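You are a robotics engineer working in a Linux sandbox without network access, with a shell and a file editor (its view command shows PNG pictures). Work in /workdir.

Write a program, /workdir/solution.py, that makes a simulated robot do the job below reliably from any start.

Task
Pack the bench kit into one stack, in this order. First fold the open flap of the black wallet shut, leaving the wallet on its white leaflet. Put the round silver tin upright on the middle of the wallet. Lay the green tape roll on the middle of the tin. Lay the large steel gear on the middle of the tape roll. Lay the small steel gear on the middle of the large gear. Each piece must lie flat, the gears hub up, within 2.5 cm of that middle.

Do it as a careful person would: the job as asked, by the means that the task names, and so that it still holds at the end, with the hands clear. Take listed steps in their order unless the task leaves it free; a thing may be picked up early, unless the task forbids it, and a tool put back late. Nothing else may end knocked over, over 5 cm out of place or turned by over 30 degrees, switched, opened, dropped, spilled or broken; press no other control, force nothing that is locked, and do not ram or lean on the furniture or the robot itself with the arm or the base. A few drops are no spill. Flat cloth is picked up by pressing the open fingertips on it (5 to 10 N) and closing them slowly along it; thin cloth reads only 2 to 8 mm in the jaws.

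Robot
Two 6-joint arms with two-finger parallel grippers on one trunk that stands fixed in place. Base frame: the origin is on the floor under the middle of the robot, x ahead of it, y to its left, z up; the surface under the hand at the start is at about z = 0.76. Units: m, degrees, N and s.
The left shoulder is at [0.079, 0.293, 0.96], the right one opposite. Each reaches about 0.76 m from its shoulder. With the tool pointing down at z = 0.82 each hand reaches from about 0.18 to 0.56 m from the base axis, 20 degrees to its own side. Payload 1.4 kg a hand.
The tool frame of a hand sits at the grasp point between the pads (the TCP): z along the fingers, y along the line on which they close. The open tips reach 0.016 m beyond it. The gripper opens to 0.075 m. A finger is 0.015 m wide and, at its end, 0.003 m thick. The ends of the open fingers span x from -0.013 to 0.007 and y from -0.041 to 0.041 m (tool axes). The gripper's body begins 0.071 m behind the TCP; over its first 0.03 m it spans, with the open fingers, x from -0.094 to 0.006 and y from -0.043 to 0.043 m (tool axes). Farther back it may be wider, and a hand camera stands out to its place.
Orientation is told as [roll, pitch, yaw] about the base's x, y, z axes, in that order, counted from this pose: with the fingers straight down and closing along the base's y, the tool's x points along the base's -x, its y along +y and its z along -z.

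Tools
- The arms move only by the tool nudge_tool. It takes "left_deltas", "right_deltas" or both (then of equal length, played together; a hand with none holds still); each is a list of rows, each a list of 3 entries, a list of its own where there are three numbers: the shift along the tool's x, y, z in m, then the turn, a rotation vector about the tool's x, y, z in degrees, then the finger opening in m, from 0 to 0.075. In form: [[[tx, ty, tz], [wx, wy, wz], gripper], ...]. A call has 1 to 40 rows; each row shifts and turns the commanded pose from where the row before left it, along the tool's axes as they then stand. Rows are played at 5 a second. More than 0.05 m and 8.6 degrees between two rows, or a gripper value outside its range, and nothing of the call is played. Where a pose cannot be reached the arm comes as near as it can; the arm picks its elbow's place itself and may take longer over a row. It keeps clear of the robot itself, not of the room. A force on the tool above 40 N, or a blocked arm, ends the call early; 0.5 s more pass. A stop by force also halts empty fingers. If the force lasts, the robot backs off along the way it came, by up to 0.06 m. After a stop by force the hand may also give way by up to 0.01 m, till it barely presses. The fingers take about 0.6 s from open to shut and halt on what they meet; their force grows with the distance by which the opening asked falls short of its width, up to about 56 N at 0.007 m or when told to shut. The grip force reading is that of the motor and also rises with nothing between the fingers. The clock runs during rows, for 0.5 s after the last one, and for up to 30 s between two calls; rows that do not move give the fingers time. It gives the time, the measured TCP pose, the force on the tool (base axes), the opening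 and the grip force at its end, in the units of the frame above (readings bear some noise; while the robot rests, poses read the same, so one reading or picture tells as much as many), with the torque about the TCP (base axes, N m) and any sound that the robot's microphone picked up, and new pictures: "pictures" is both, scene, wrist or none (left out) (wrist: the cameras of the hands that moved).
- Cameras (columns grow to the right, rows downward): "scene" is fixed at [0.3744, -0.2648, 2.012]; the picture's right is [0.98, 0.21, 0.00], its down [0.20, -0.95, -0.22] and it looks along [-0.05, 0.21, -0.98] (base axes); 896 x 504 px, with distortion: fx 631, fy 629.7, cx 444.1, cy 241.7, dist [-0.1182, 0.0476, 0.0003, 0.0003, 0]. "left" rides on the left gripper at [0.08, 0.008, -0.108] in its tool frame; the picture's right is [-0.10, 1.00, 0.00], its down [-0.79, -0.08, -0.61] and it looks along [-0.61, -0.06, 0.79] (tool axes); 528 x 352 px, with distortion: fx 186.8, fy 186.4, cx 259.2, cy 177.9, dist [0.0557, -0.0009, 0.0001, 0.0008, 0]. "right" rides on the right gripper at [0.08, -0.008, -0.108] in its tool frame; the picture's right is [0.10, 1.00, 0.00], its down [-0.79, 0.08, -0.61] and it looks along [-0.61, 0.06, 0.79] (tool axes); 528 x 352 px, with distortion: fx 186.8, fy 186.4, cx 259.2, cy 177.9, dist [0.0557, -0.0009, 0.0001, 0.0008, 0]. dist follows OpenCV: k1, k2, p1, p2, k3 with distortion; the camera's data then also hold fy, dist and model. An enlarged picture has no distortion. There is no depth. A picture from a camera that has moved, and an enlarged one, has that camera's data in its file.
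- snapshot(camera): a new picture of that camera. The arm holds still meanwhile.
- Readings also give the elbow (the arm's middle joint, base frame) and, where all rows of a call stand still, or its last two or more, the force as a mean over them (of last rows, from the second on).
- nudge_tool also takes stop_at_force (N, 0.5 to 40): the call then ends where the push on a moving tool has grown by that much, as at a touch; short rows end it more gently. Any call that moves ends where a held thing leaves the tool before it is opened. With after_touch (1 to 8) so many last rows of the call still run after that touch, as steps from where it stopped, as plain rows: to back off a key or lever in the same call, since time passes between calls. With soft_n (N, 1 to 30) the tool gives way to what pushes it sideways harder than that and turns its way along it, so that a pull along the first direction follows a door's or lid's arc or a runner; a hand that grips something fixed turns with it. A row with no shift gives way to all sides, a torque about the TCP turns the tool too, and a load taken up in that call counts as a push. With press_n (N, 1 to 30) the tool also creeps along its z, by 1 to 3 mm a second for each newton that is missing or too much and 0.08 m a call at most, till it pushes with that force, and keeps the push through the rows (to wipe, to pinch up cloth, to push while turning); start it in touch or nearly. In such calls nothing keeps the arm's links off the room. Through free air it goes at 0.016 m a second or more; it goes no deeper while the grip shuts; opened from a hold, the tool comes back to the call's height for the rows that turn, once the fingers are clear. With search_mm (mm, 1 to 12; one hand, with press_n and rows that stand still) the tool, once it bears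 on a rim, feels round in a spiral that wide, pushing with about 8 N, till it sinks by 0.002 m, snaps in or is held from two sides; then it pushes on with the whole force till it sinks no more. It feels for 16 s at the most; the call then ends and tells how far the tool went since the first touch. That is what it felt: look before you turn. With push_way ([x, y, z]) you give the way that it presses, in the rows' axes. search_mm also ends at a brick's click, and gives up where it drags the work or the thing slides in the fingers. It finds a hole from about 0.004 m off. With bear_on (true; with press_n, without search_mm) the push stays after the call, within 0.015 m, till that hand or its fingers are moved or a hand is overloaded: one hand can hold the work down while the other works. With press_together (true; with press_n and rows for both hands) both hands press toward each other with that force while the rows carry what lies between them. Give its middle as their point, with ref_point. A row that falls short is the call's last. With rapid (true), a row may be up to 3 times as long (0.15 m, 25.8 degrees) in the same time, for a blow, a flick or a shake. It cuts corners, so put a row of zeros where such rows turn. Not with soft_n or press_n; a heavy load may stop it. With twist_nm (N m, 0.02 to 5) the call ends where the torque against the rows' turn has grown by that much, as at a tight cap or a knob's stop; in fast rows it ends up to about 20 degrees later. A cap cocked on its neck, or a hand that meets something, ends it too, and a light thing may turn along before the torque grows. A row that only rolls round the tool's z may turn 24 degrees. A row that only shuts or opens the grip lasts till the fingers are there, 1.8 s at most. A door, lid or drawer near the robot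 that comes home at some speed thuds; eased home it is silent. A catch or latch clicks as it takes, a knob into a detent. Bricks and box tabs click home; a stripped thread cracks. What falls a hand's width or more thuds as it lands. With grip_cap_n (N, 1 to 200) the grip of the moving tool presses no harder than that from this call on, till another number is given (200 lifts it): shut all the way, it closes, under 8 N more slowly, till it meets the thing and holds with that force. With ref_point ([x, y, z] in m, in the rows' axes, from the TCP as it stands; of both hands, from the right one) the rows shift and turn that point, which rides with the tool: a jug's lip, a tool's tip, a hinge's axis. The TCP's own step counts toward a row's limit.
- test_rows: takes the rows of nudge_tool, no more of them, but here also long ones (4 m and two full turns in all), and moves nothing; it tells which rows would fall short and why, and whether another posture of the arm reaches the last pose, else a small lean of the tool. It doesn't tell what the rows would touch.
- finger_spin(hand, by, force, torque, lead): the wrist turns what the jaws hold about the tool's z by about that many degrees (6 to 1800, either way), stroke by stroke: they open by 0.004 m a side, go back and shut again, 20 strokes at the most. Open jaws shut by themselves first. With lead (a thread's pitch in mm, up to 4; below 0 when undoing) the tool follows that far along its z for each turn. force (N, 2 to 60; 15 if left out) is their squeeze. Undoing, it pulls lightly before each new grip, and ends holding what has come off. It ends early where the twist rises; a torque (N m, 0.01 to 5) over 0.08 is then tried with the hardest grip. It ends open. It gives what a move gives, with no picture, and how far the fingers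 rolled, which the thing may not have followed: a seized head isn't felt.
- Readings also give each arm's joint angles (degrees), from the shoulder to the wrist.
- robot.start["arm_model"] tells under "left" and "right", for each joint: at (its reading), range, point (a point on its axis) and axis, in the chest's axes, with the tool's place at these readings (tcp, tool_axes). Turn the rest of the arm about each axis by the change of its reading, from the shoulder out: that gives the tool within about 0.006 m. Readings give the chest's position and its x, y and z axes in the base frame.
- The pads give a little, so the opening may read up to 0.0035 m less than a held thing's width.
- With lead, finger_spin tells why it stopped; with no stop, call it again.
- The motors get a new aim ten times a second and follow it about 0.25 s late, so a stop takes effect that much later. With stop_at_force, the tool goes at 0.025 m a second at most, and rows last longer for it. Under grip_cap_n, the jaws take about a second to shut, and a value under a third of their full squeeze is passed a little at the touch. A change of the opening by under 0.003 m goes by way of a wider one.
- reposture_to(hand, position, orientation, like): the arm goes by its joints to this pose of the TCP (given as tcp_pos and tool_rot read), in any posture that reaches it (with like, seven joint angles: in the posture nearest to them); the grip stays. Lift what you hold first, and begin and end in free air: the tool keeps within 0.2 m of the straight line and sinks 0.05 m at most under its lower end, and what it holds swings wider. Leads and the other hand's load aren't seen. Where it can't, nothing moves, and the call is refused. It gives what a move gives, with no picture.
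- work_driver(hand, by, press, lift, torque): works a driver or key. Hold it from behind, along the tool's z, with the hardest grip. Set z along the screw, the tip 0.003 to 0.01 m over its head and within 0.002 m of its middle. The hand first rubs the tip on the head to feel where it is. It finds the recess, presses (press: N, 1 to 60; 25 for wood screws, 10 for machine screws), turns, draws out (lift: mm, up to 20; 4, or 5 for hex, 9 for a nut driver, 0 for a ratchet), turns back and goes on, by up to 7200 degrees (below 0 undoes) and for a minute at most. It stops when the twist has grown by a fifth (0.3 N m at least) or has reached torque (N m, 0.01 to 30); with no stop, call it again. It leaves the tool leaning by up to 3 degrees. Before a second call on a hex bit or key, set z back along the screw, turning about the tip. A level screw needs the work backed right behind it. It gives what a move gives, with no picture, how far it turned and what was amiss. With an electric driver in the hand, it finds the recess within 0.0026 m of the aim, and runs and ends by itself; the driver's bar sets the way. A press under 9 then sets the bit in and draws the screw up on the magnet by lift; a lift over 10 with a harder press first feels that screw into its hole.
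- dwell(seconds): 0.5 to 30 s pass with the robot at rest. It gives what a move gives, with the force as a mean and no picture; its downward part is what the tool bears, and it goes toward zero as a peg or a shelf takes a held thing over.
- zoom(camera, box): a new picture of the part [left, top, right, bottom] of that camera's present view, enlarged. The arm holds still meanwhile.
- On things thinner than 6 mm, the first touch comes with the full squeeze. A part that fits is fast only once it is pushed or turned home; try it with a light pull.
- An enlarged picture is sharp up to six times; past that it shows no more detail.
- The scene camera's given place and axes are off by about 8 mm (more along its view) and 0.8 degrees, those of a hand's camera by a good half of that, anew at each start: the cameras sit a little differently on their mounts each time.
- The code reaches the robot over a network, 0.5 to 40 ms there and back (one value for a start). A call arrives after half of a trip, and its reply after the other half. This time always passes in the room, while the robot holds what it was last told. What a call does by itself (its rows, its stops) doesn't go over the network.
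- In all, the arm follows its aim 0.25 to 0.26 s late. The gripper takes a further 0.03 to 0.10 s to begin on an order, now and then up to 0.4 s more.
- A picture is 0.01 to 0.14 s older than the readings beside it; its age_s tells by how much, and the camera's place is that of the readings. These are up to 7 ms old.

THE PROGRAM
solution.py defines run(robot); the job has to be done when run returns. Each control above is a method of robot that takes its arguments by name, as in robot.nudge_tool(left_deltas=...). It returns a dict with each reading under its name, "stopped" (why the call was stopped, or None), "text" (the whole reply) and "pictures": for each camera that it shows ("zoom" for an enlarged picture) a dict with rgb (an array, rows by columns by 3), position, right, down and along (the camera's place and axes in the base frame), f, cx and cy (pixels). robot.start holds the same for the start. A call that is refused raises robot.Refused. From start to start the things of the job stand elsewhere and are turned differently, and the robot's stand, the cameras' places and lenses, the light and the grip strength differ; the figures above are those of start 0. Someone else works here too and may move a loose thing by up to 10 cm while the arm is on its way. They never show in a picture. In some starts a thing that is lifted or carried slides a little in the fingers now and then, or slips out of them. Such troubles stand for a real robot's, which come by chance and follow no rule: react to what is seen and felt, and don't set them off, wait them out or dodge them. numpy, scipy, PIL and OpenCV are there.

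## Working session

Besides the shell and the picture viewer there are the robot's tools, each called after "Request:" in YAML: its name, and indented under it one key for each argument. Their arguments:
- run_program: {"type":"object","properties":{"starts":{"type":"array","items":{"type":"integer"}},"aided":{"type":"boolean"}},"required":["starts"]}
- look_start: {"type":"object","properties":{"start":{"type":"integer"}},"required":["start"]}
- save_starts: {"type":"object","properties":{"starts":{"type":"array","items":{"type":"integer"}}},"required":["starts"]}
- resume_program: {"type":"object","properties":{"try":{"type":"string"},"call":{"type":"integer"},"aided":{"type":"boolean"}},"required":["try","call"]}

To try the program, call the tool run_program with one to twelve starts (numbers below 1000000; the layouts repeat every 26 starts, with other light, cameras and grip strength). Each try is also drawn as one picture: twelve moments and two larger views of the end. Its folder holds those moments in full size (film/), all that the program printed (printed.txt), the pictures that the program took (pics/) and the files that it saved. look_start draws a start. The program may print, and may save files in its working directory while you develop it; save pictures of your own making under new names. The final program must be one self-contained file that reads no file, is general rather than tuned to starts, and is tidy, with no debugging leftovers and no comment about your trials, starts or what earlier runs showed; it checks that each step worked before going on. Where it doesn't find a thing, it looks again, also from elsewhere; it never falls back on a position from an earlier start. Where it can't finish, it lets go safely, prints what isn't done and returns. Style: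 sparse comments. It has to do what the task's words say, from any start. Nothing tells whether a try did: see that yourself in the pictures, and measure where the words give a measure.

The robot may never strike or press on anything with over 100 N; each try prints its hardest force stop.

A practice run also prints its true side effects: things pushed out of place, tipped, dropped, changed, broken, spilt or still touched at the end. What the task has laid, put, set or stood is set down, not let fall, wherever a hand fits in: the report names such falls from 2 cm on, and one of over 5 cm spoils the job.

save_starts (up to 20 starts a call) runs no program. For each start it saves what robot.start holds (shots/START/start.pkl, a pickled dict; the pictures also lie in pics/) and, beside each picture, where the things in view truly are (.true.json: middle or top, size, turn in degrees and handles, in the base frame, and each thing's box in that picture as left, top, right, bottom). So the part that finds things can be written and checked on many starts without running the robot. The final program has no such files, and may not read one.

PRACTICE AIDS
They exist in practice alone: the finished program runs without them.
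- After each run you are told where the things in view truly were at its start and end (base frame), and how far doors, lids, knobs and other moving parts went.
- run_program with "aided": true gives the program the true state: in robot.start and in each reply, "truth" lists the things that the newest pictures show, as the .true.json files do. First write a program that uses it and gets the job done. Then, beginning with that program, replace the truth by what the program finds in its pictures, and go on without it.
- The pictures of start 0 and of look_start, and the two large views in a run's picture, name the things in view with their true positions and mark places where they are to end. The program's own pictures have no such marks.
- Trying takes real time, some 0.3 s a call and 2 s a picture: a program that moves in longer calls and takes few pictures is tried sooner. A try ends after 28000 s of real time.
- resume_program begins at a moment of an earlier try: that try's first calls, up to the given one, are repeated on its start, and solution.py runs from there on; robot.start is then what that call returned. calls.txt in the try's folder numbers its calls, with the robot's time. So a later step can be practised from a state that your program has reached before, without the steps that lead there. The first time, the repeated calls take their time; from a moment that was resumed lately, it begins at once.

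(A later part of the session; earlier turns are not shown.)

View /workdir/m.png

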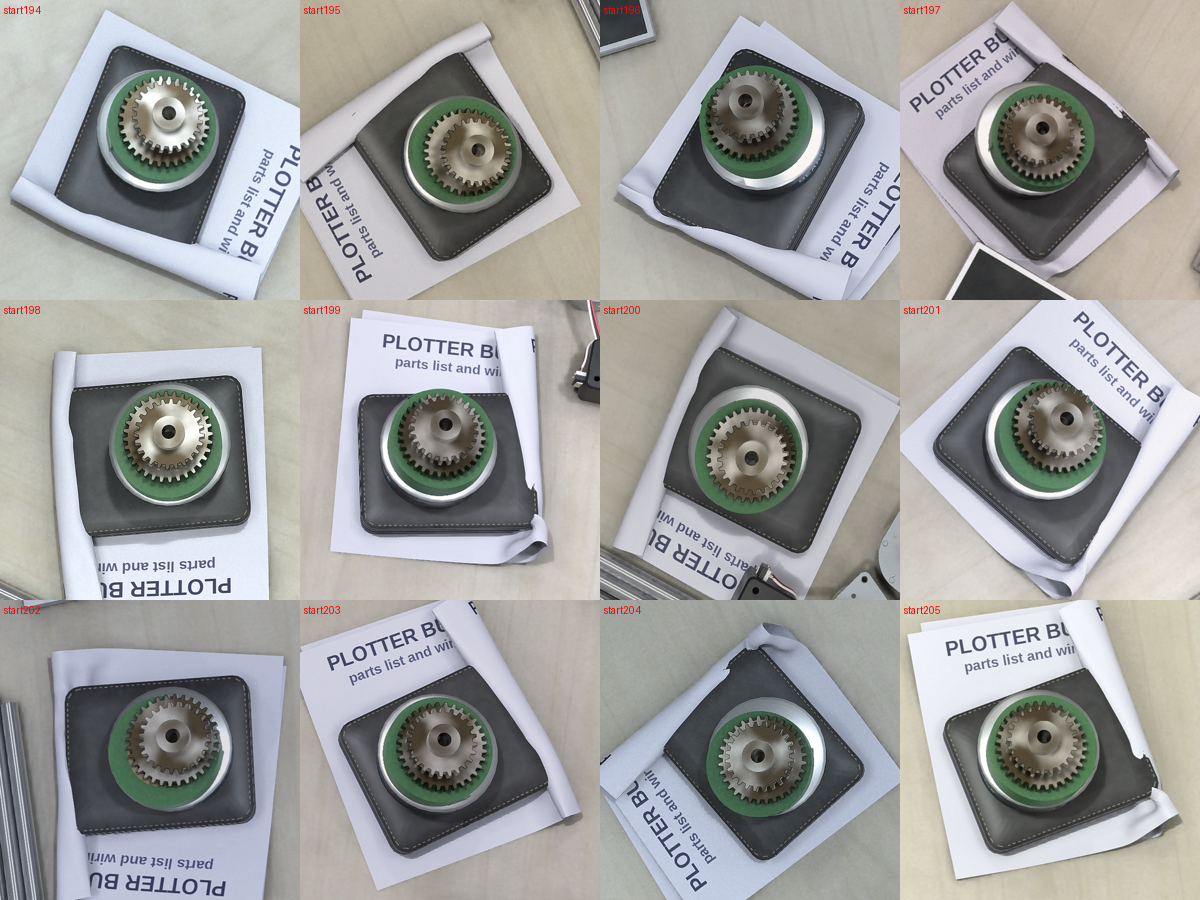

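```bash
cd /workdir && cat task.py
```

```text
from eyes import *

STEEP = 112
CORNER = np.array([0.0065, 0, 0.0155])
TIP_GAP = {TIN: 0.008, TAPE: 0.004, LARGE: 0.0012, SMALL: 0.0012}
CRAMPED = [3, 12, 24, 34], [22, 8, 2.5, 0]
TRIM = {TIN: 0, TAPE: 0.006, LARGE: 0.0025, SMALL: 0}


def around(angle):
    """The angles that a flap may have by now; it rises when the base is pressed down."""
    return angle + np.arange(-28, 8, 7)


def grip_pose(piece, foot, heading, tilt):
    """The hand's pose for holding a piece that stands at foot."""
    axes = tool_axes(heading, tilt)
    pos = foot - axes @ [-0.002, 0, 0.008 if piece.teeth else 0.002]
    return Pose([*pos[:2], foot[2] + TIP_GAP[piece] - (axes @ CORNER)[2]], axes)


def forward_of(pose):
    return unit(np.cross(pose.axes[:, 1], UP))


def lookout(grip):
    """Where the hand's camera has a good view of what is to be gripped."""
    return moved(grip, 0.075 * UP - 0.02 * forward_of(grip))


def plan_grip(arms, piece, foot, seat, ground, failed):
    """The arm, heading and tilts for taking a piece from its foot to a seat without tipping it, or None."""
    plans = []
    for arm, tilt in product(arms, range(6, 49, 3)):
        farthest = seat + arm.drift + 0.01 * unit((seat - arm.chain.points[0]) * [1, 1, 0])
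        ends = {extra: grip_pose(piece, farthest, arm.heading(seat), tilt + extra) for extra in (0, 2, 4, 6, 9)}
        rooms = {extra: arm.chain.margin(end, moved(end, 0.02 * UP)) for extra, end in ends.items()}
        for turned in range(-60, 61, 15) if max(rooms.values()) > 3 else ():
            heading = arm.heading(foot) + turned
            start = grip_pose(piece, foot, heading, tilt)
            near = arm.chain.margin(*(moved(start, arm.drift + up * UP) for up in (0, 0.04)))
            if near > 3:
                cloud = [start.apply(HULL), arm.chain.forearm(start)]
                cloud += [cloud[0] - 0.035 * forward_of(start)] * (piece is TIN)
                outward = turned * arm.outward < 0
                cost = (ground.risk(np.vstack(cloud)) + np.interp(tilt, [6, 24, 39, 48], [3.6, 0, 3, 8])
                        + abs(turned) * (0.3 if outward else 0.1)
                        + 3 * sum(other is arm and abs(way - heading) < 10 for other, way in failed))
                plans += [(cost + 3 * extra + np.interp(min(near, far), *CRAMPED), arm, heading, tilt, extra)
                          for extra, far in rooms.items() if far > 3]
    blocked = set()
    for _, arm, heading, tilt, extra in sorted(plans, key=lambda plan: plan[0]):
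        if (arm, heading, tilt) not in blocked:
            grip = grip_pose(piece, foot + arm.drift - [0.012, 0, 0.003], heading, tilt)
            back = forward_of(grip) * (-0.035 if piece is TIN else 0)
            if arm.reaches(arm.drawn_in(lookout(grip)), arm.drawn_in(moved(grip, back)), arm.drawn_in(grip)):
                return arm, heading, tilt, tilt + extra
            log("   blocked", arm.side, heading - arm.heading(foot), tilt)  #D
            blocked |= {(arm, heading, more) for more in range(tilt, 49)}
    return None


def free_spot(arms, piece, places, ground):
    """A bare spot between known places on the bench that both hands reach well."""
    patch = box_points([-1, -1, 0], [1, 1, 0], 0.25) * (piece.radius + 0.025)
    spots = [np.r_[(a + t * (b - a))[:2], TABLE] for a, b in product(places, repeat=2) for t in (0, 0.25, 0.5)]
    return min(spots, key=lambda spot: ground.risk(spot + patch)
               + 300 * sum(abs(np.linalg.norm((spot - arm.chain.points[0])[:2]) - 0.45) for arm in arms))


class Folding:
    """Shuts the wallet: one hand pins its base while a finger of the other swings the flap over.

    A steep flap pushes an unpinned wallet along, so a hand on its own takes it the rest of the way in a pinch.
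    """

    def __init__(self, eyes):
        self.eyes, self.arms = eyes, eyes.arms
        self.home, self.restored, self.room = None, 0, 0

    def run(self):
        angles, pressed, trouble = WIDE_OPEN, False, "it did not stay shut"
        for _ in range(11):
            try:
                wallet = self.eyes.find_wallet(angles)
                arm = min(self.arms, key=lambda arm: np.linalg.norm(wallet.pos - arm.chain.points[0]))
                sight = self.eyes.inspect_wallet(arm, angles)
                if sight.angle > 55:
                    self.home, angles, pressed = self.home or wallet, ANY_ANGLE, False
                    self.home = tamper(self.home)  #D
                    self.fold(arm, sight)
                elif sight.angle > (10 if pressed else 4):
                    self.press(arm, sight)
                    pressed = True
                elif not self.restore(arm, sight):
                    return
            except Failed as error:
                fail(error)  #D
                trouble = error
                for arm in self.arms:
                    arm.back_off()
        raise Failed(f"folding the wallet did not work: {trouble}")

    def fold(self, first, sight):
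        wallet, angle = self.eyes.wallet, sight.angle
        hinge = Pose([*sight.pose.pos[:2], wallet.pos[2]], wallet.axes)
        ground = Ground(self.eyes.scene, wallet.pos, wallet.pos)
        for x, radius in ((-0.08, 0.075), (-0.04, 0.075), (0, 0.055), (-0.055 * np.cos(np.radians(angle)), 0.05)):
            ground.clear(wallet.apply(np.array([x, 0, 0])), radius)
        ground.plan.origin += (hinge.pos - wallet.pos)[:2]
        pinch = angle < STEEP + 15 and plan_pinch(first, hinge, angle, ground)
        if pinch:
            log("PINCH", pinch.info)  #D
            self.turn_over(pinch, self.come_near(pinch, sight, None, ground))
            return
        stroke, hold, until = plan_fold(self.arms, hinge, angle, ground, self.room)
        log(stroke.info, hold and hold.info, until)  #D
        other, last = stroke.arm.other, 25
        if hold:
            stroke.arm.park()
            self.pin(other, (sight if first is other else self.eyes.inspect_wallet(other, around(angle))).at(hold))
        else:
            other.park()
            if angle > STEEP + 7 and plan_pinch(first, hinge, STEEP + 5, ground):
                last = STEEP
        self.swing(stroke, self.come_near(stroke, sight, hold, ground), last, hold and until)

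    def come_near(self, plan, sight, hold, ground):
        """Sight the wallet anew in the posture of the work, because the arm's errors change with it."""
        arm, angle = plan.arm, sight.angle
        arm.opening = OPEN
        arm.travel(viewpoint(arm, sight.at(plan.entry(angle)[0]), sight.pose, angle, hold, ground))
        sight = self.eyes.see_wallet(arm, sight.pose, around(angle), 0.045)
        if sight.score < 0.55:
            raise Failed("the flap is not where it was seen")
        return sight

    def pin(self, arm, pose, opening=0.0):
        arm.opening = opening
        arm.travel(moved(pose, 0.04 * UP))
        if not arm.lower(pose.pos, 0.015):
            raise Failed("the hand did not meet the wallet")
        arm.press(0.002)
        log("pinned", (arm.pose.pos - pose.pos) * 1e3, arm.force)  #D

    def swing(self, stroke, sight, last, pinned_until):
        arm = stroke.arm
        outside, under = (sight.at(pose) for pose in stroke.entry(sight.angle))
        if arm.chain.margin(outside, under) < 2.5:
            self.room = stroke.room + 5
            raise Failed("the flap is farther off than it seemed")
        arm.move(arm.drawn_in(moved(outside, 0.04 * UP)), moved(outside, 0.012 * UP))
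        arm.lower(outside.pos)
        peek(self.eyes, self.eyes.wallet.pos, "outside")  #D
        for t in (0.3, 0.6, 0.85, 1):
            arm.follow(moved(outside, t * (under.pos - outside.pos)))
        log("under", (arm.pose.pos - under.pos) * 1e3, arm.force)  #D
        peek(self.eyes, self.eyes.wallet.pos, "under")  #D
        for angle in np.linspace(sight.angle, last, 2 + int((sight.angle - last) / 7.5)):
            if pinned_until and angle < pinned_until:
                peek(self.eyes, self.eyes.wallet.pos, "leave")  #D
                arm.other.withdraw()
                pinned_until = None
            pose = sight.at(stroke.at(angle, np.interp(angle, [35, 70], [0.01, 0])))
            if arm.chain.margin(pose) < 3:
                self.room = stroke.room + 5
                break
            arm.follow(pose)
        arm.move(arm.drawn_in(moved(arm.here, 0.03 * UP + 0.02 * sight.pose.axes[:, 0])), free=False)
        arm.back_off()
        arm.other.back_off()

    def turn_over(self, pinch, sight):
        arm = pinch.arm
        outside, astride = (sight.at(pose) for pose in pinch.entry(sight.angle))
        arm.move(arm.drawn_in(moved(outside, 0.03 * UP)), outside)
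        arm.follow(astride)
        peek(self.eyes, self.eyes.wallet.pos, "astride")  #D
        try:
            arm.grip(0, grip_cap_n=10)
            log("pinched", arm.width * 1e3, (arm.pose.pos - astride.pos) * 1e3)  #D
            if arm.width < 0.003:
                raise Failed("the fingers missed the flap")
            for angle in np.linspace(sight.angle, pinch.until, 8)[1:]:
                arm.follow(sight.at(pinch.at(angle)))
                peek(self.eyes, self.eyes.wallet.pos, "turn")  #D
        finally:
            arm.grip(0.045)
            arm.shift(-0.05 * arm.axes[:, 2], free=False)

    def press(self, arm, sight):
        """Ease the half-shut flap home with the fingertips."""
        spots = [sight.pose.apply(flap_frame(a).apply(np.array([0.075, 0, THICK]))) for a in np.linspace(sight.angle, 0, 7)]
        axes = sight.skew.T @ arm.upright([spots[-1], spots[0] + 0.04 * UP])
        poses = [Pose(spot - 0.016 * axes[:, 2], axes) for spot in spots]
        arm.opening = 0.0
        arm.travel(moved(poses[0], 0.03 * UP))
        for pose in poses[:-1]:
            arm.follow(moved(pose, 0.006 * UP))
        arm.lower(poses[-1].pos, 0.015, 0.0015)
        log("pressed", (arm.pose.pos - poses[-1].pos) * 1e3, arm.force)  #D
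        arm.shift(0.04 * UP)

    def strayed(self):
        """The shift and the turn that would take the wallet back to where it lay before the folding."""
        wallet, home = self.eyes.wallet, self.home or self.eyes.wallet
        return home.apply(MIDDLE) - wallet.apply(MIDDLE), turn_of(home.axes @ wallet.axes.T)

    def restore(self, arm, sight):
        """Slide the shut wallet and its leaflet back if the folding has dragged them; False if it has not."""
        back, spin = self.strayed()
        log("dragged", back * 1e3, np.degrees(spin[2]))  #D
        if np.linalg.norm(back) < 0.028 and abs(spin[2]) < 0.3 or self.restored == 2:
            return False
        self.restored += 1
        middle = sight.pose.apply(MIDDLE)
        axes = turn(-spin / 2) @ sight.skew.T @ arm.upright([middle, middle + back, middle + 0.05 * UP])
        self.pin(arm, Pose(middle - 0.016 * axes[:, 2], axes), 0.04)
        peek(self.eyes, self.eyes.wallet.pos, "restore")  #D
        arm.move(Pose(arm.pose.pos + back - 0.006 * UP, turn(spin) @ arm.axes), step=0.004, free=False)
        peek(self.eyes, self.eyes.wallet.pos, "restored")  #D
        arm.shift(0.04 * UP)
        return True


class Carry:
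    """Takes one piece to its seat on the stack or, if no hand reaches both, to where the other can take it."""

    def __init__(self, eyes, piece, foot, seat, failed):
        ground = Ground(eyes.scene, eyes.wallet.pos, foot)
        ground.clear(foot, piece.radius + 0.012)
        plan = plan_grip(eyes.arms, piece, foot, seat, ground, failed)
        nearest = min(eyes.arms, key=lambda arm: np.linalg.norm(seat - arm.chain.points[0]))
        self.relay = plan is None or plan[0] is not nearest and plan[3] > plan[2]
        if self.relay:
            seat = free_spot(eyes.arms, piece, [seat, *eyes.places.values()], ground)
            log("RELAY", seat)  #D
            plan = plan_grip(eyes.arms, piece, foot, seat, ground, failed)
            if plan is None or np.linalg.norm(seat - foot) < 0.03:
                raise Failed(f"no hand reaches both the {piece.name} and the stack")
        self.arm, self.heading, self.tilt, self.end_tilt = plan
        failed.append((self.arm, self.heading))
        log("PLAN", piece.name, self.arm.side, self.heading - self.arm.heading(foot), self.tilt, self.end_tilt)  #D
        self.eyes, self.piece, self.foot, self.seat = eyes, piece, foot + self.arm.drift, seat + self.arm.drift
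        self.held = self.taken = None
        # An off-centre load can make the wallet creep on its leaflet, so the stack is kept near its middle line.
        across = eyes.wallet.axes[:, 1]
        self.trim = across * np.clip((eyes.wallet.pos - seat) @ across, -TRIM[piece], TRIM[piece])
        log("trim", self.trim * 1e3)  #D

    def run(self):
        try:
            self.pick()
            if self.relay:
                self.hand_over()
            else:
                self.place()
        except Failed:
            if self.taken:
                self.set_down(self.taken)
            raise
        finally:
            if self.taken:
                self.release()

    def hand_over(self):
        arm, taken = self.arm, self.taken
        spin = turn(np.radians(arm.heading(self.seat) - self.heading) * UP)
        self.set_down(Pose([*self.seat[:2], taken.pos[2]], spin @ taken.axes))
        self.eyes.places[self.piece] = self.seat - arm.drift

    def grip_for(self, sight):
        lean = Pose(sight.pose.pos, turn(righting(UP, sight.pose.axes[:, 2])))
        return sight.command(lean @ grip_pose(self.piece, np.zeros(3), self.heading, self.tilt))

    def spot(self, guess, within):
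        seen = self.eyes.see(self.arm, self.piece, guess, within)
        return seen and level_sight(self.arm, seen)

    def pick(self):
        arm, piece = self.arm, self.piece
        grip = grip_pose(piece, self.foot, self.heading, self.tilt)
        back = -forward_of(grip)
        arm.opening = OPEN
        arm.travel(arm.drawn_in(lookout(grip)))
        sight = self.spot(Pose(self.foot), 0.04)
        if not sight:
            raise Failed(f"the {piece.name} is not where it was seen")
        # The tin only just fits the jaws, so they come at it from behind.
        offset = 0.035 * back + 0.006 * UP if piece is TIN else (piece.height + 0.008) * UP
        ready = moved(self.grip_for(sight), offset)
        arm.move(arm.drawn_in(moved(ready, 0.035 * UP)), ready, step=0.015)
        arm.settle(ready.pos, 0.002, 0.004, 1)
        first, sight = sight, self.spot(sight.expected(arm), 0.008)
        if not sight or np.linalg.norm(righting(*(s.expected(arm).axes[:, 2] for s in (first, sight)))) > 0.12:
            raise Failed(f"the {piece.name} has moved")
        grip = self.grip_for(sight)
        if piece is TIN:
            for way in (0.028, 0.018, 0.009, 0):
                arm.settle(grip.pos + way * back, 0.0009, 0.004, 2)
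        else:
            arm.opening = min(OPEN, 2 * piece.radius + 0.018)
            arm.settle(np.r_[grip.pos[:2], arm.pose.pos[2]], 0.002, 0.01, 1)
            arm.lower(grip.pos)
        if arm.pose.pos[2] > grip.pos[2] + 0.0065:
            raise Failed(f"the fingers did not get down beside the {piece.name}")
        log("at grip", (arm.pose.pos - grip.pos) * 1e3, arm.force)  #D
        self.taken, self.held = arm.here, arm.pose.inverse() @ sight.expected(arm)
        self.held.pos[1] = 0
        arm.grip(0, grip_cap_n=35)
        log("gripped", arm.width * 1e3)  #D
        if arm.width > 2 * piece.radius + 0.002:
            arm.shift(0.003 * UP, free=False)
        self.check_grip()
        arm.shift(0.035 * UP, step=0.012)

    def check_grip(self):
        if abs(self.arm.width + 0.0015 - 2 * self.piece.radius) > 0.005:
            raise Failed(f"the {self.piece.name} is not properly in the fingers")

    def look(self, guess, within):
        """Measure the piece in the hand and sight the seat below it, if that shows, in one picture."""
        arm, piece, eyes = self.arm, self.piece, self.eyes
        self.check_grip()
        below = None if piece is TIN else PIECES[PIECES.index(piece) - 1]
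        top = Pose(below.height * UP if below else SEAT)
        under, hanging = guess @ top.inverse(), arm.pose @ self.held
        rim = circle(below.radius + within, 0, 0.02)[:, :3] if below else Wallet(0).slabs[0].apply(Wallet.rim[::9, :3])
        points = np.vstack([under.apply(rim), hanging.apply(circle(piece.radius, piece.face, 0.02)[:, :3])])
        view = eyes.hand_view(arm, points, 0.012 if below else 0.02)
        hanging = eyes.see(arm, piece, hanging, 0.006, view)
        if not hanging:
            raise Failed(f"the {piece.name} has slid too far in the fingers")
        self.held = arm.pose.inverse() @ hanging
        view.cover(*map(hanging.apply, piece.hulls))
        if below:
            seen = eyes.see(arm, below, under, within, view)
            sight = seen and level_sight(arm, seen)
        else:
            sight = eyes.see_wallet(arm, under, [0], within, view)
        if not sight or not below and sight.score < 0.8:
            return None
        sight.pose = sight.pose @ top
        return sight

    def over(self, sight, gap, axes):
        """Where the tool has to be, in that attitude, for the piece to hang that high over its seat."""
        return Pose(sight.pose.pos + self.trim + gap * UP - sight.skew @ axes @ self.held.pos, axes)

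    def approach(self):
        """Carry the piece to where the camera sees the seat past it."""
        arm, wallet = self.arm, self.eyes.wallet
        end = grip_pose(self.piece, self.seat, arm.heading(self.seat), self.end_tilt)
        # The leaflet curls over the hinge, so from that side only the wallet's far end can be sighted.
        curled = self.piece is TIN and wallet.axes[:, 0] @ forward_of(end) < -0.4
        for height in (0.11, 0.13) if curled else (0.05, 0.1):
            arm.carry(arm.drawn_in(moved(end, height * (UP - 0.03 * (self.end_tilt - 27) * forward_of(end)))))
            sight = self.look(Pose(self.seat, wallet.axes), 0.035)
            if sight:
                drift = (sight.pose.pos - self.seat) * [1, 1, 0]
                arm.drift, self.seat = arm.drift + drift, self.seat + drift
                log("drift", arm.side, arm.drift * 1e3)  #D
                return sight, curled
        raise Failed("the stack is not where it was seen")

    def place(self):
        """Bring the piece to within a hair of its seat; pressing it on would drag the stack."""
        arm, piece, sight, curled = self.arm, self.piece, None, False
        most_aside, most_gap = {TIN: 0.006, SMALL: 0.0035}.get(piece, 0.005), 0.0055
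        for _ in range(12):
            if not sight:
                sight, curled = self.approach()
            tip = righting((arm.pose @ self.held).axes[:, 2], sight.expected(arm).axes[:, 2])
            dip = piece.radius * max(0, np.linalg.norm(tip) - (0.08 if piece is SMALL else 0.04))
            miss = self.over(sight, dip, arm.pose.axes).pos - arm.pose.pos
            aside, level, gap = np.hypot(*miss[:2]), np.linalg.norm(tip) < 0.24, -miss[2]
            log("place", _, "miss", miss * 1e3, "tip", np.degrees(tip)[:2])  #D
            if level and gap < most_gap and aside < most_aside:
                return
            if level and gap < 0.034 and aside < (0.005 + 0.4 * gap if gap > 0.008 else most_aside):
                arm.ease(arm.pose.pos + miss, 0.0047)
                most_gap = min(most_gap + 0.0008, 0.009)
            else:
                self.line_up(sight, tip)
            fresh = self.look(sight.expected(arm), 0.008)
            if not curled:
                sight = fresh if fresh and np.linalg.norm(fresh.pose.pos - sight.pose.pos) < 0.01 else None
        raise Failed(f"the {piece.name} could not be lined up with the stack")

    def line_up(self, sight, tip):
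        """Hang the piece a little over its seat, leaning only as much as keeps the arm from full stretch."""
        arm, choices = self.arm, []
        for pitch in np.linspace(-0.16, 0.16, 17):
            seated = self.over(sight, 0, turn(tip) @ arm.pose.axes @ turn([0, pitch, 0]))
            q, room = arm.chain.solve(seated)
            if room > 3 and seated.apply(BODY)[:, 2].min() > TABLE + 0.025:
                choices.append((np.interp(room, [3, 12, 22], [20, 7, 0]) + 400 * pitch ** 2, q))
        if not choices:
            raise Failed(f"the {self.piece.name} cannot be laid level from this grip")
        q = min(choices, key=lambda choice: choice[0])[1]
        pose = arm.chain.forward(q + [0, 0.022 / arm.chain.slopes(q)[1, 2], 0, 0, 0, 0])
        rise = pose.pos[2] - arm.pose.pos[2]
        between = moved(arm.here, rise * UP) if rise > 0 else moved(pose, -rise / 2 * UP)
        arm.move(between, pose, step=0.01)

    def set_down(self, pose):
        """Stand the piece, if it is still held, where the hand in that pose has it on the bench."""
        arm = self.arm
        arm.grip(0)
        if arm.width > 0.006 and np.linalg.norm(arm.pose.pos - pose.pos) > 0.01:
            arm.move(arm.drawn_in(moved(arm.here, 0.03 * UP)))
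            arm.carry(moved(pose, 0.04 * UP))
            arm.lower(pose.pos, 0.008)

    def release(self):
        arm, back = self.arm, -forward_of(self.arm.pose)
        if arm.width < 0.006:
            arm.back_off()
            return
        arm.grip(max(2 * self.piece.radius, arm.width) + 0.012)
        first = moved(arm.here, 0.006 * UP + 0.03 * back if self.piece is TIN else 0.02 * UP)
        arm.move(first, step=0.006, free=False)
        arm.move(arm.drawn_in(moved(first, 0.035 * UP + 0.02 * back)))


class Job:
    def __init__(self, robot):
        self.arms = [Arm(robot, "left"), Arm(robot, "right")]
        self.arms[1].other, self.arms[0].other = self.arms
        self.eyes = Eyes(robot, self.arms)
        self.folding, self.done = Folding(self.eyes), 0

    def run(self):
        self.eyes.park()
        for arm in self.arms:
            self.eyes.calibrate(arm)
        self.folding.run()
        self.done = 1
        self.stack()

    def stack(self):
        begun, trouble, tried = 0, "it did not stay in place", {piece: [] for piece in PIECES}
        for _ in range(14):
            try:
                laid, seat, stray = self.eyes.count_stacked(begun)
                self.done = 1 + laid
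                if laid == len(PIECES):
                    return
                piece, begun = PIECES[laid], max(begun, laid + 1)
                foot = self.eyes.find(piece) if stray is None else stray
                Carry(self.eyes, piece, foot, seat, tried[piece]).run()
            except Failed as error:
                fail(error)  #D
                trouble = error
                for arm in self.arms:
                    arm.back_off()
        raise Failed(trouble)


def run(robot):
    job = Job(robot)
    try:
        job.run()
        print("The wallet is shut and all four pieces are stacked on it.")
        slid = np.linalg.norm(job.folding.strayed()[0])
        if slid > 0.045:
            print(f"Not done: keeping the wallet in its place on the leaflet (it has slid {100 * slid:.0f} cm).")
    except (Failed, robot.Refused) as error:
        steps = ["folding the wallet"] + [f"stacking the {piece.name}" for piece in PIECES]
        print(f"Not done: {', '.join(steps[job.done:])} ({error}).")
        for arm in job.arms:
            with suppress(Failed, robot.Refused):
                arm.back_off()
                arm.park()
```

```bash
cd /workdir && ls runs/056_start197 && head -20 runs/056_start197/calls.txt | cut -c1-250 && for s in 194 197 198 199 200 202 204 205; do echo == $s; grep -n test_rows runs/056_start$s/calls.txt | cut -c1-80; done
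```

```text
calls.txt
film
film.png
pics
printed.txt
solution.py
1 5.3 s nudge_tool
2 10.7 s nudge_tool
3 10.7 s snapshot
4 10.7 s zoom
5 11.2 s snapshot
6 11.2 s zoom
7 11.6 s snapshot
8 15.6 s zoom
9 16.6 s reposture_to
10 21.9 s nudge_tool
11 22.9 s nudge_tool
12 23.9 s dwell
13 26.2 s nudge_tool
14 27.2 s dwell
15 27.2 s zoom
16 40.6 s nudge_tool
17 41.3 s reposture_to
18 47.6 s nudge_tool
19 48.5 s nudge_tool
20 49.5 s dwell
== 194
139:139 228.8 s test_rows
179:179 284.9 s test_rows
214:214 339.4 s test_rows
251:251 388.9 s test_rows
279:279 428.5 s test_rows
== 197
132:132 216.4 s test_rows
239:239 411.6 s test_rows
353:353 600.6 s test_rows
436:436 715.3 s test_rows
485:485 783.3 s test_rows
523:523 835.4 s test_rows
== 198
119:119 207.9 s test_rows
169:169 279.1 s test_rows
170:170 279.1 s test_rows
243:243 367.7 s test_rows
288:288 432.6 s test_rows
== 199
131:131 218.1 s test_rows
173:173 276.0 s test_rows
188:188 301.5 s test_rows
228:228 357.7 s test_rows
275:275 424.3 s test_rows
== 200
136:136 226.3 s test_rows
180:180 291.3 s test_rows
181:181 291.3 s test_rows
234:234 368.4 s test_rows
272:272 418.6 s test_rows
== 202
374:374 617.6 s test_rows
417:417 677.3 s test_rows
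461:461 738.9 s test_rows
508:508 811.8 s test_rows
542:542 864.6 s test_rows
== 204
127:127 216.2 s test_rows
167:167 274.9 s test_rows
203:203 326.2 s test_rows
239:239 381.4 s test_rows
254:254 407.9 s test_rows
== 205
196:196 330.8 s test_rows
241:241 392.7 s test_rows
279:279 445.4 s test_rows
313:313 491.7 s test_rows
```

View /workdir/runs/056_start202/film.png

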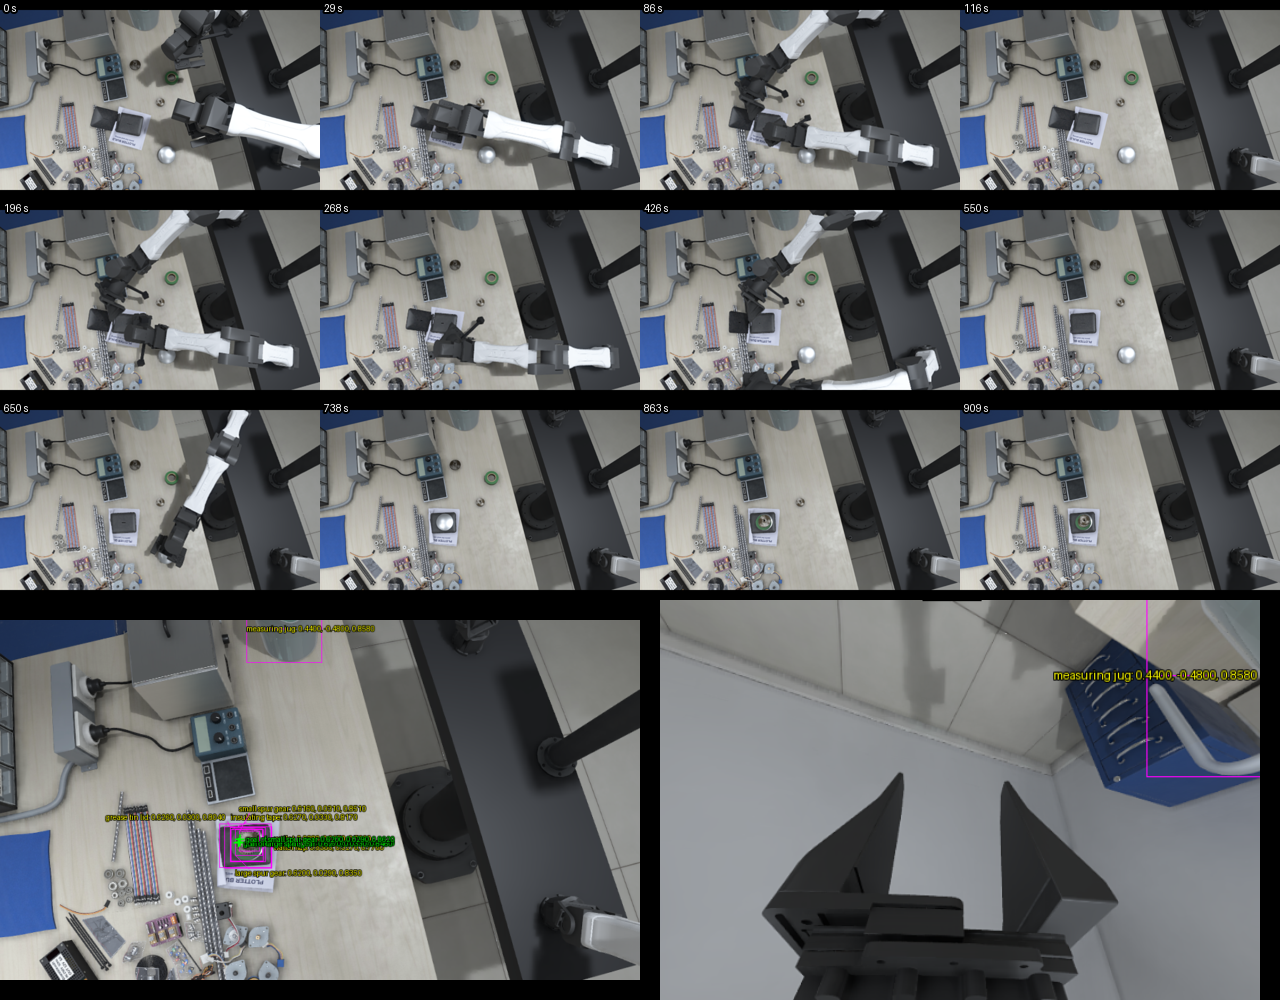

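View /workdir/runs/056_start197/film.png

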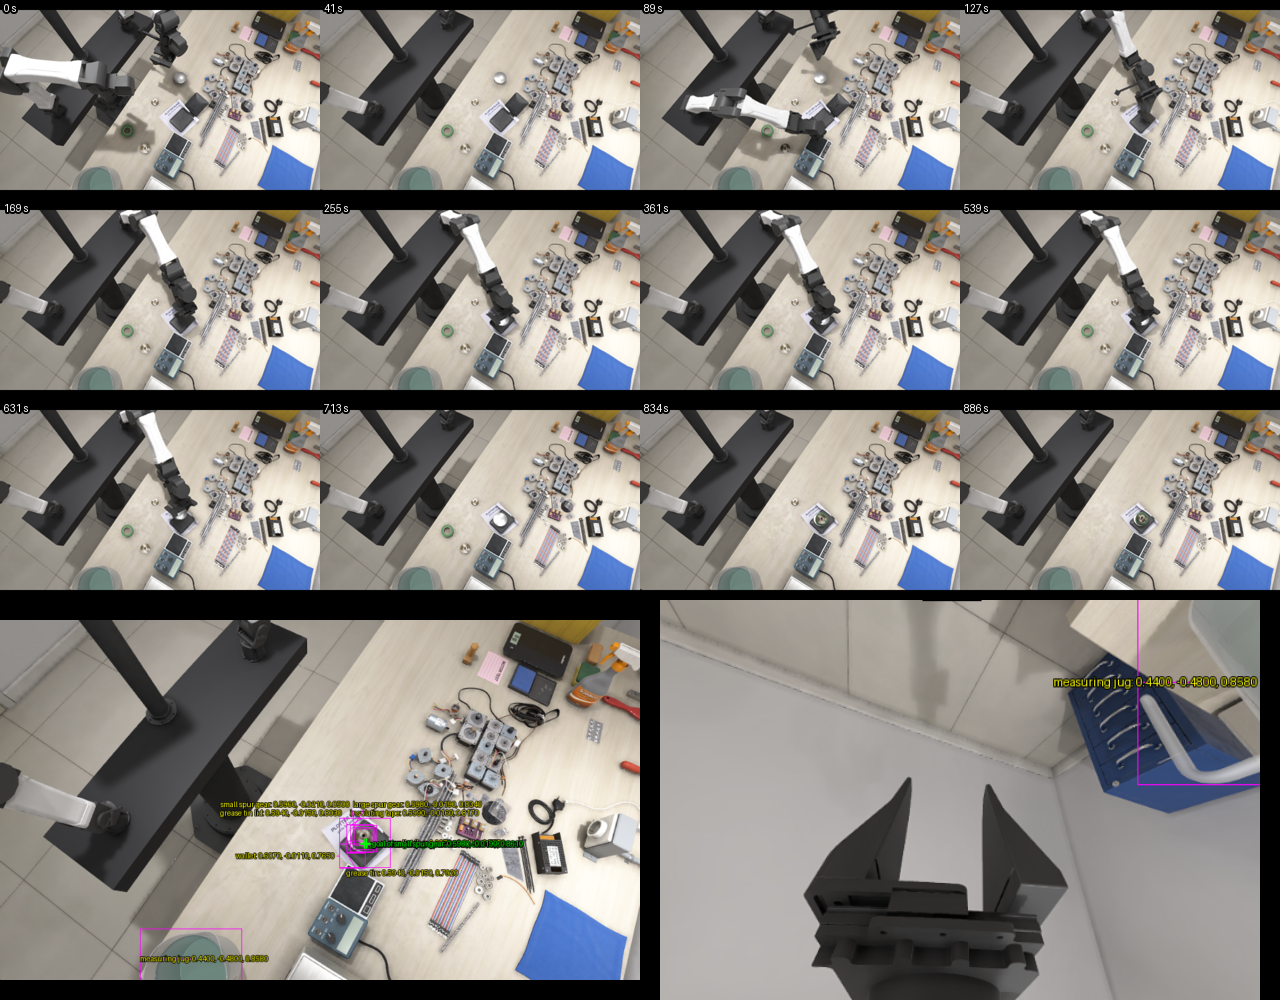

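```bash
cd /workdir && cat dev_solution.py && cat dbg.py && cp dev_solution.py solution.py
```

```text
import sys; sys.path.insert(0,'/workdir')
import task, traceback
def run(robot):
    sys.stdout=open('log.txt','w')
    try: task.run(robot)
    except Exception: print(traceback.format_exc())
    sys.stdout.close(); sys.stdout=sys.__stdout__
import pickle, numpy as np, os
from PIL import Image
np.set_printoptions(suppress=True, linewidth=200)
COUNT=[0]; LAST={}
def log(*a):
    print(*[np.round(x, 3 if np.abs(x).max() < 1 else 1) if isinstance(x, (np.ndarray, float)) else x for x in a], flush=True)
def record(kind, robot, view, guess, shape, seen, *more):
    from t_fit import draw
    from vis import Pose
    COUNT[0]+=1
    Image.fromarray(draw(view, shape, seen)).save(f"d{COUNT[0]:02d}_{kind}.jpg", quality=88)
    view.__dict__.pop('edges',None)
    pickle.dump((kind,view,guess,getattr(shape,'name',None),seen,more), open(f"r{COUNT[0]:02d}_{kind}.pkl","wb"))
def peek(eyes, spot, tag=''):
    COUNT[0]+=1
    Image.fromarray(eyes.zoom("scene", eyes.scene, spot, 0.15).rgb).save(f"d{COUNT[0]:02d}_peek{tag}.jpg", quality=88)
FAILS=[0]
def fail(error):
    log("FAILED",error); FAILS[0]+=1
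    if FAILS[0]>=LIMIT[0]: raise KeyError('too many failures')
LIMIT=[12]
def tamper(home):
    from vis import Pose, turn, UP
    for spot,by,spin in TAMPER:
        if not hasattr(home,'tampered') and np.linalg.norm(home.pos[:2]-spot)<0.035:
            home=Pose(home.pos+by,turn(np.radians(spin)*UP)@home.axes); home.tampered=1; log("TAMPERED",np.array(by))
    return home
TAMPER=[]
```

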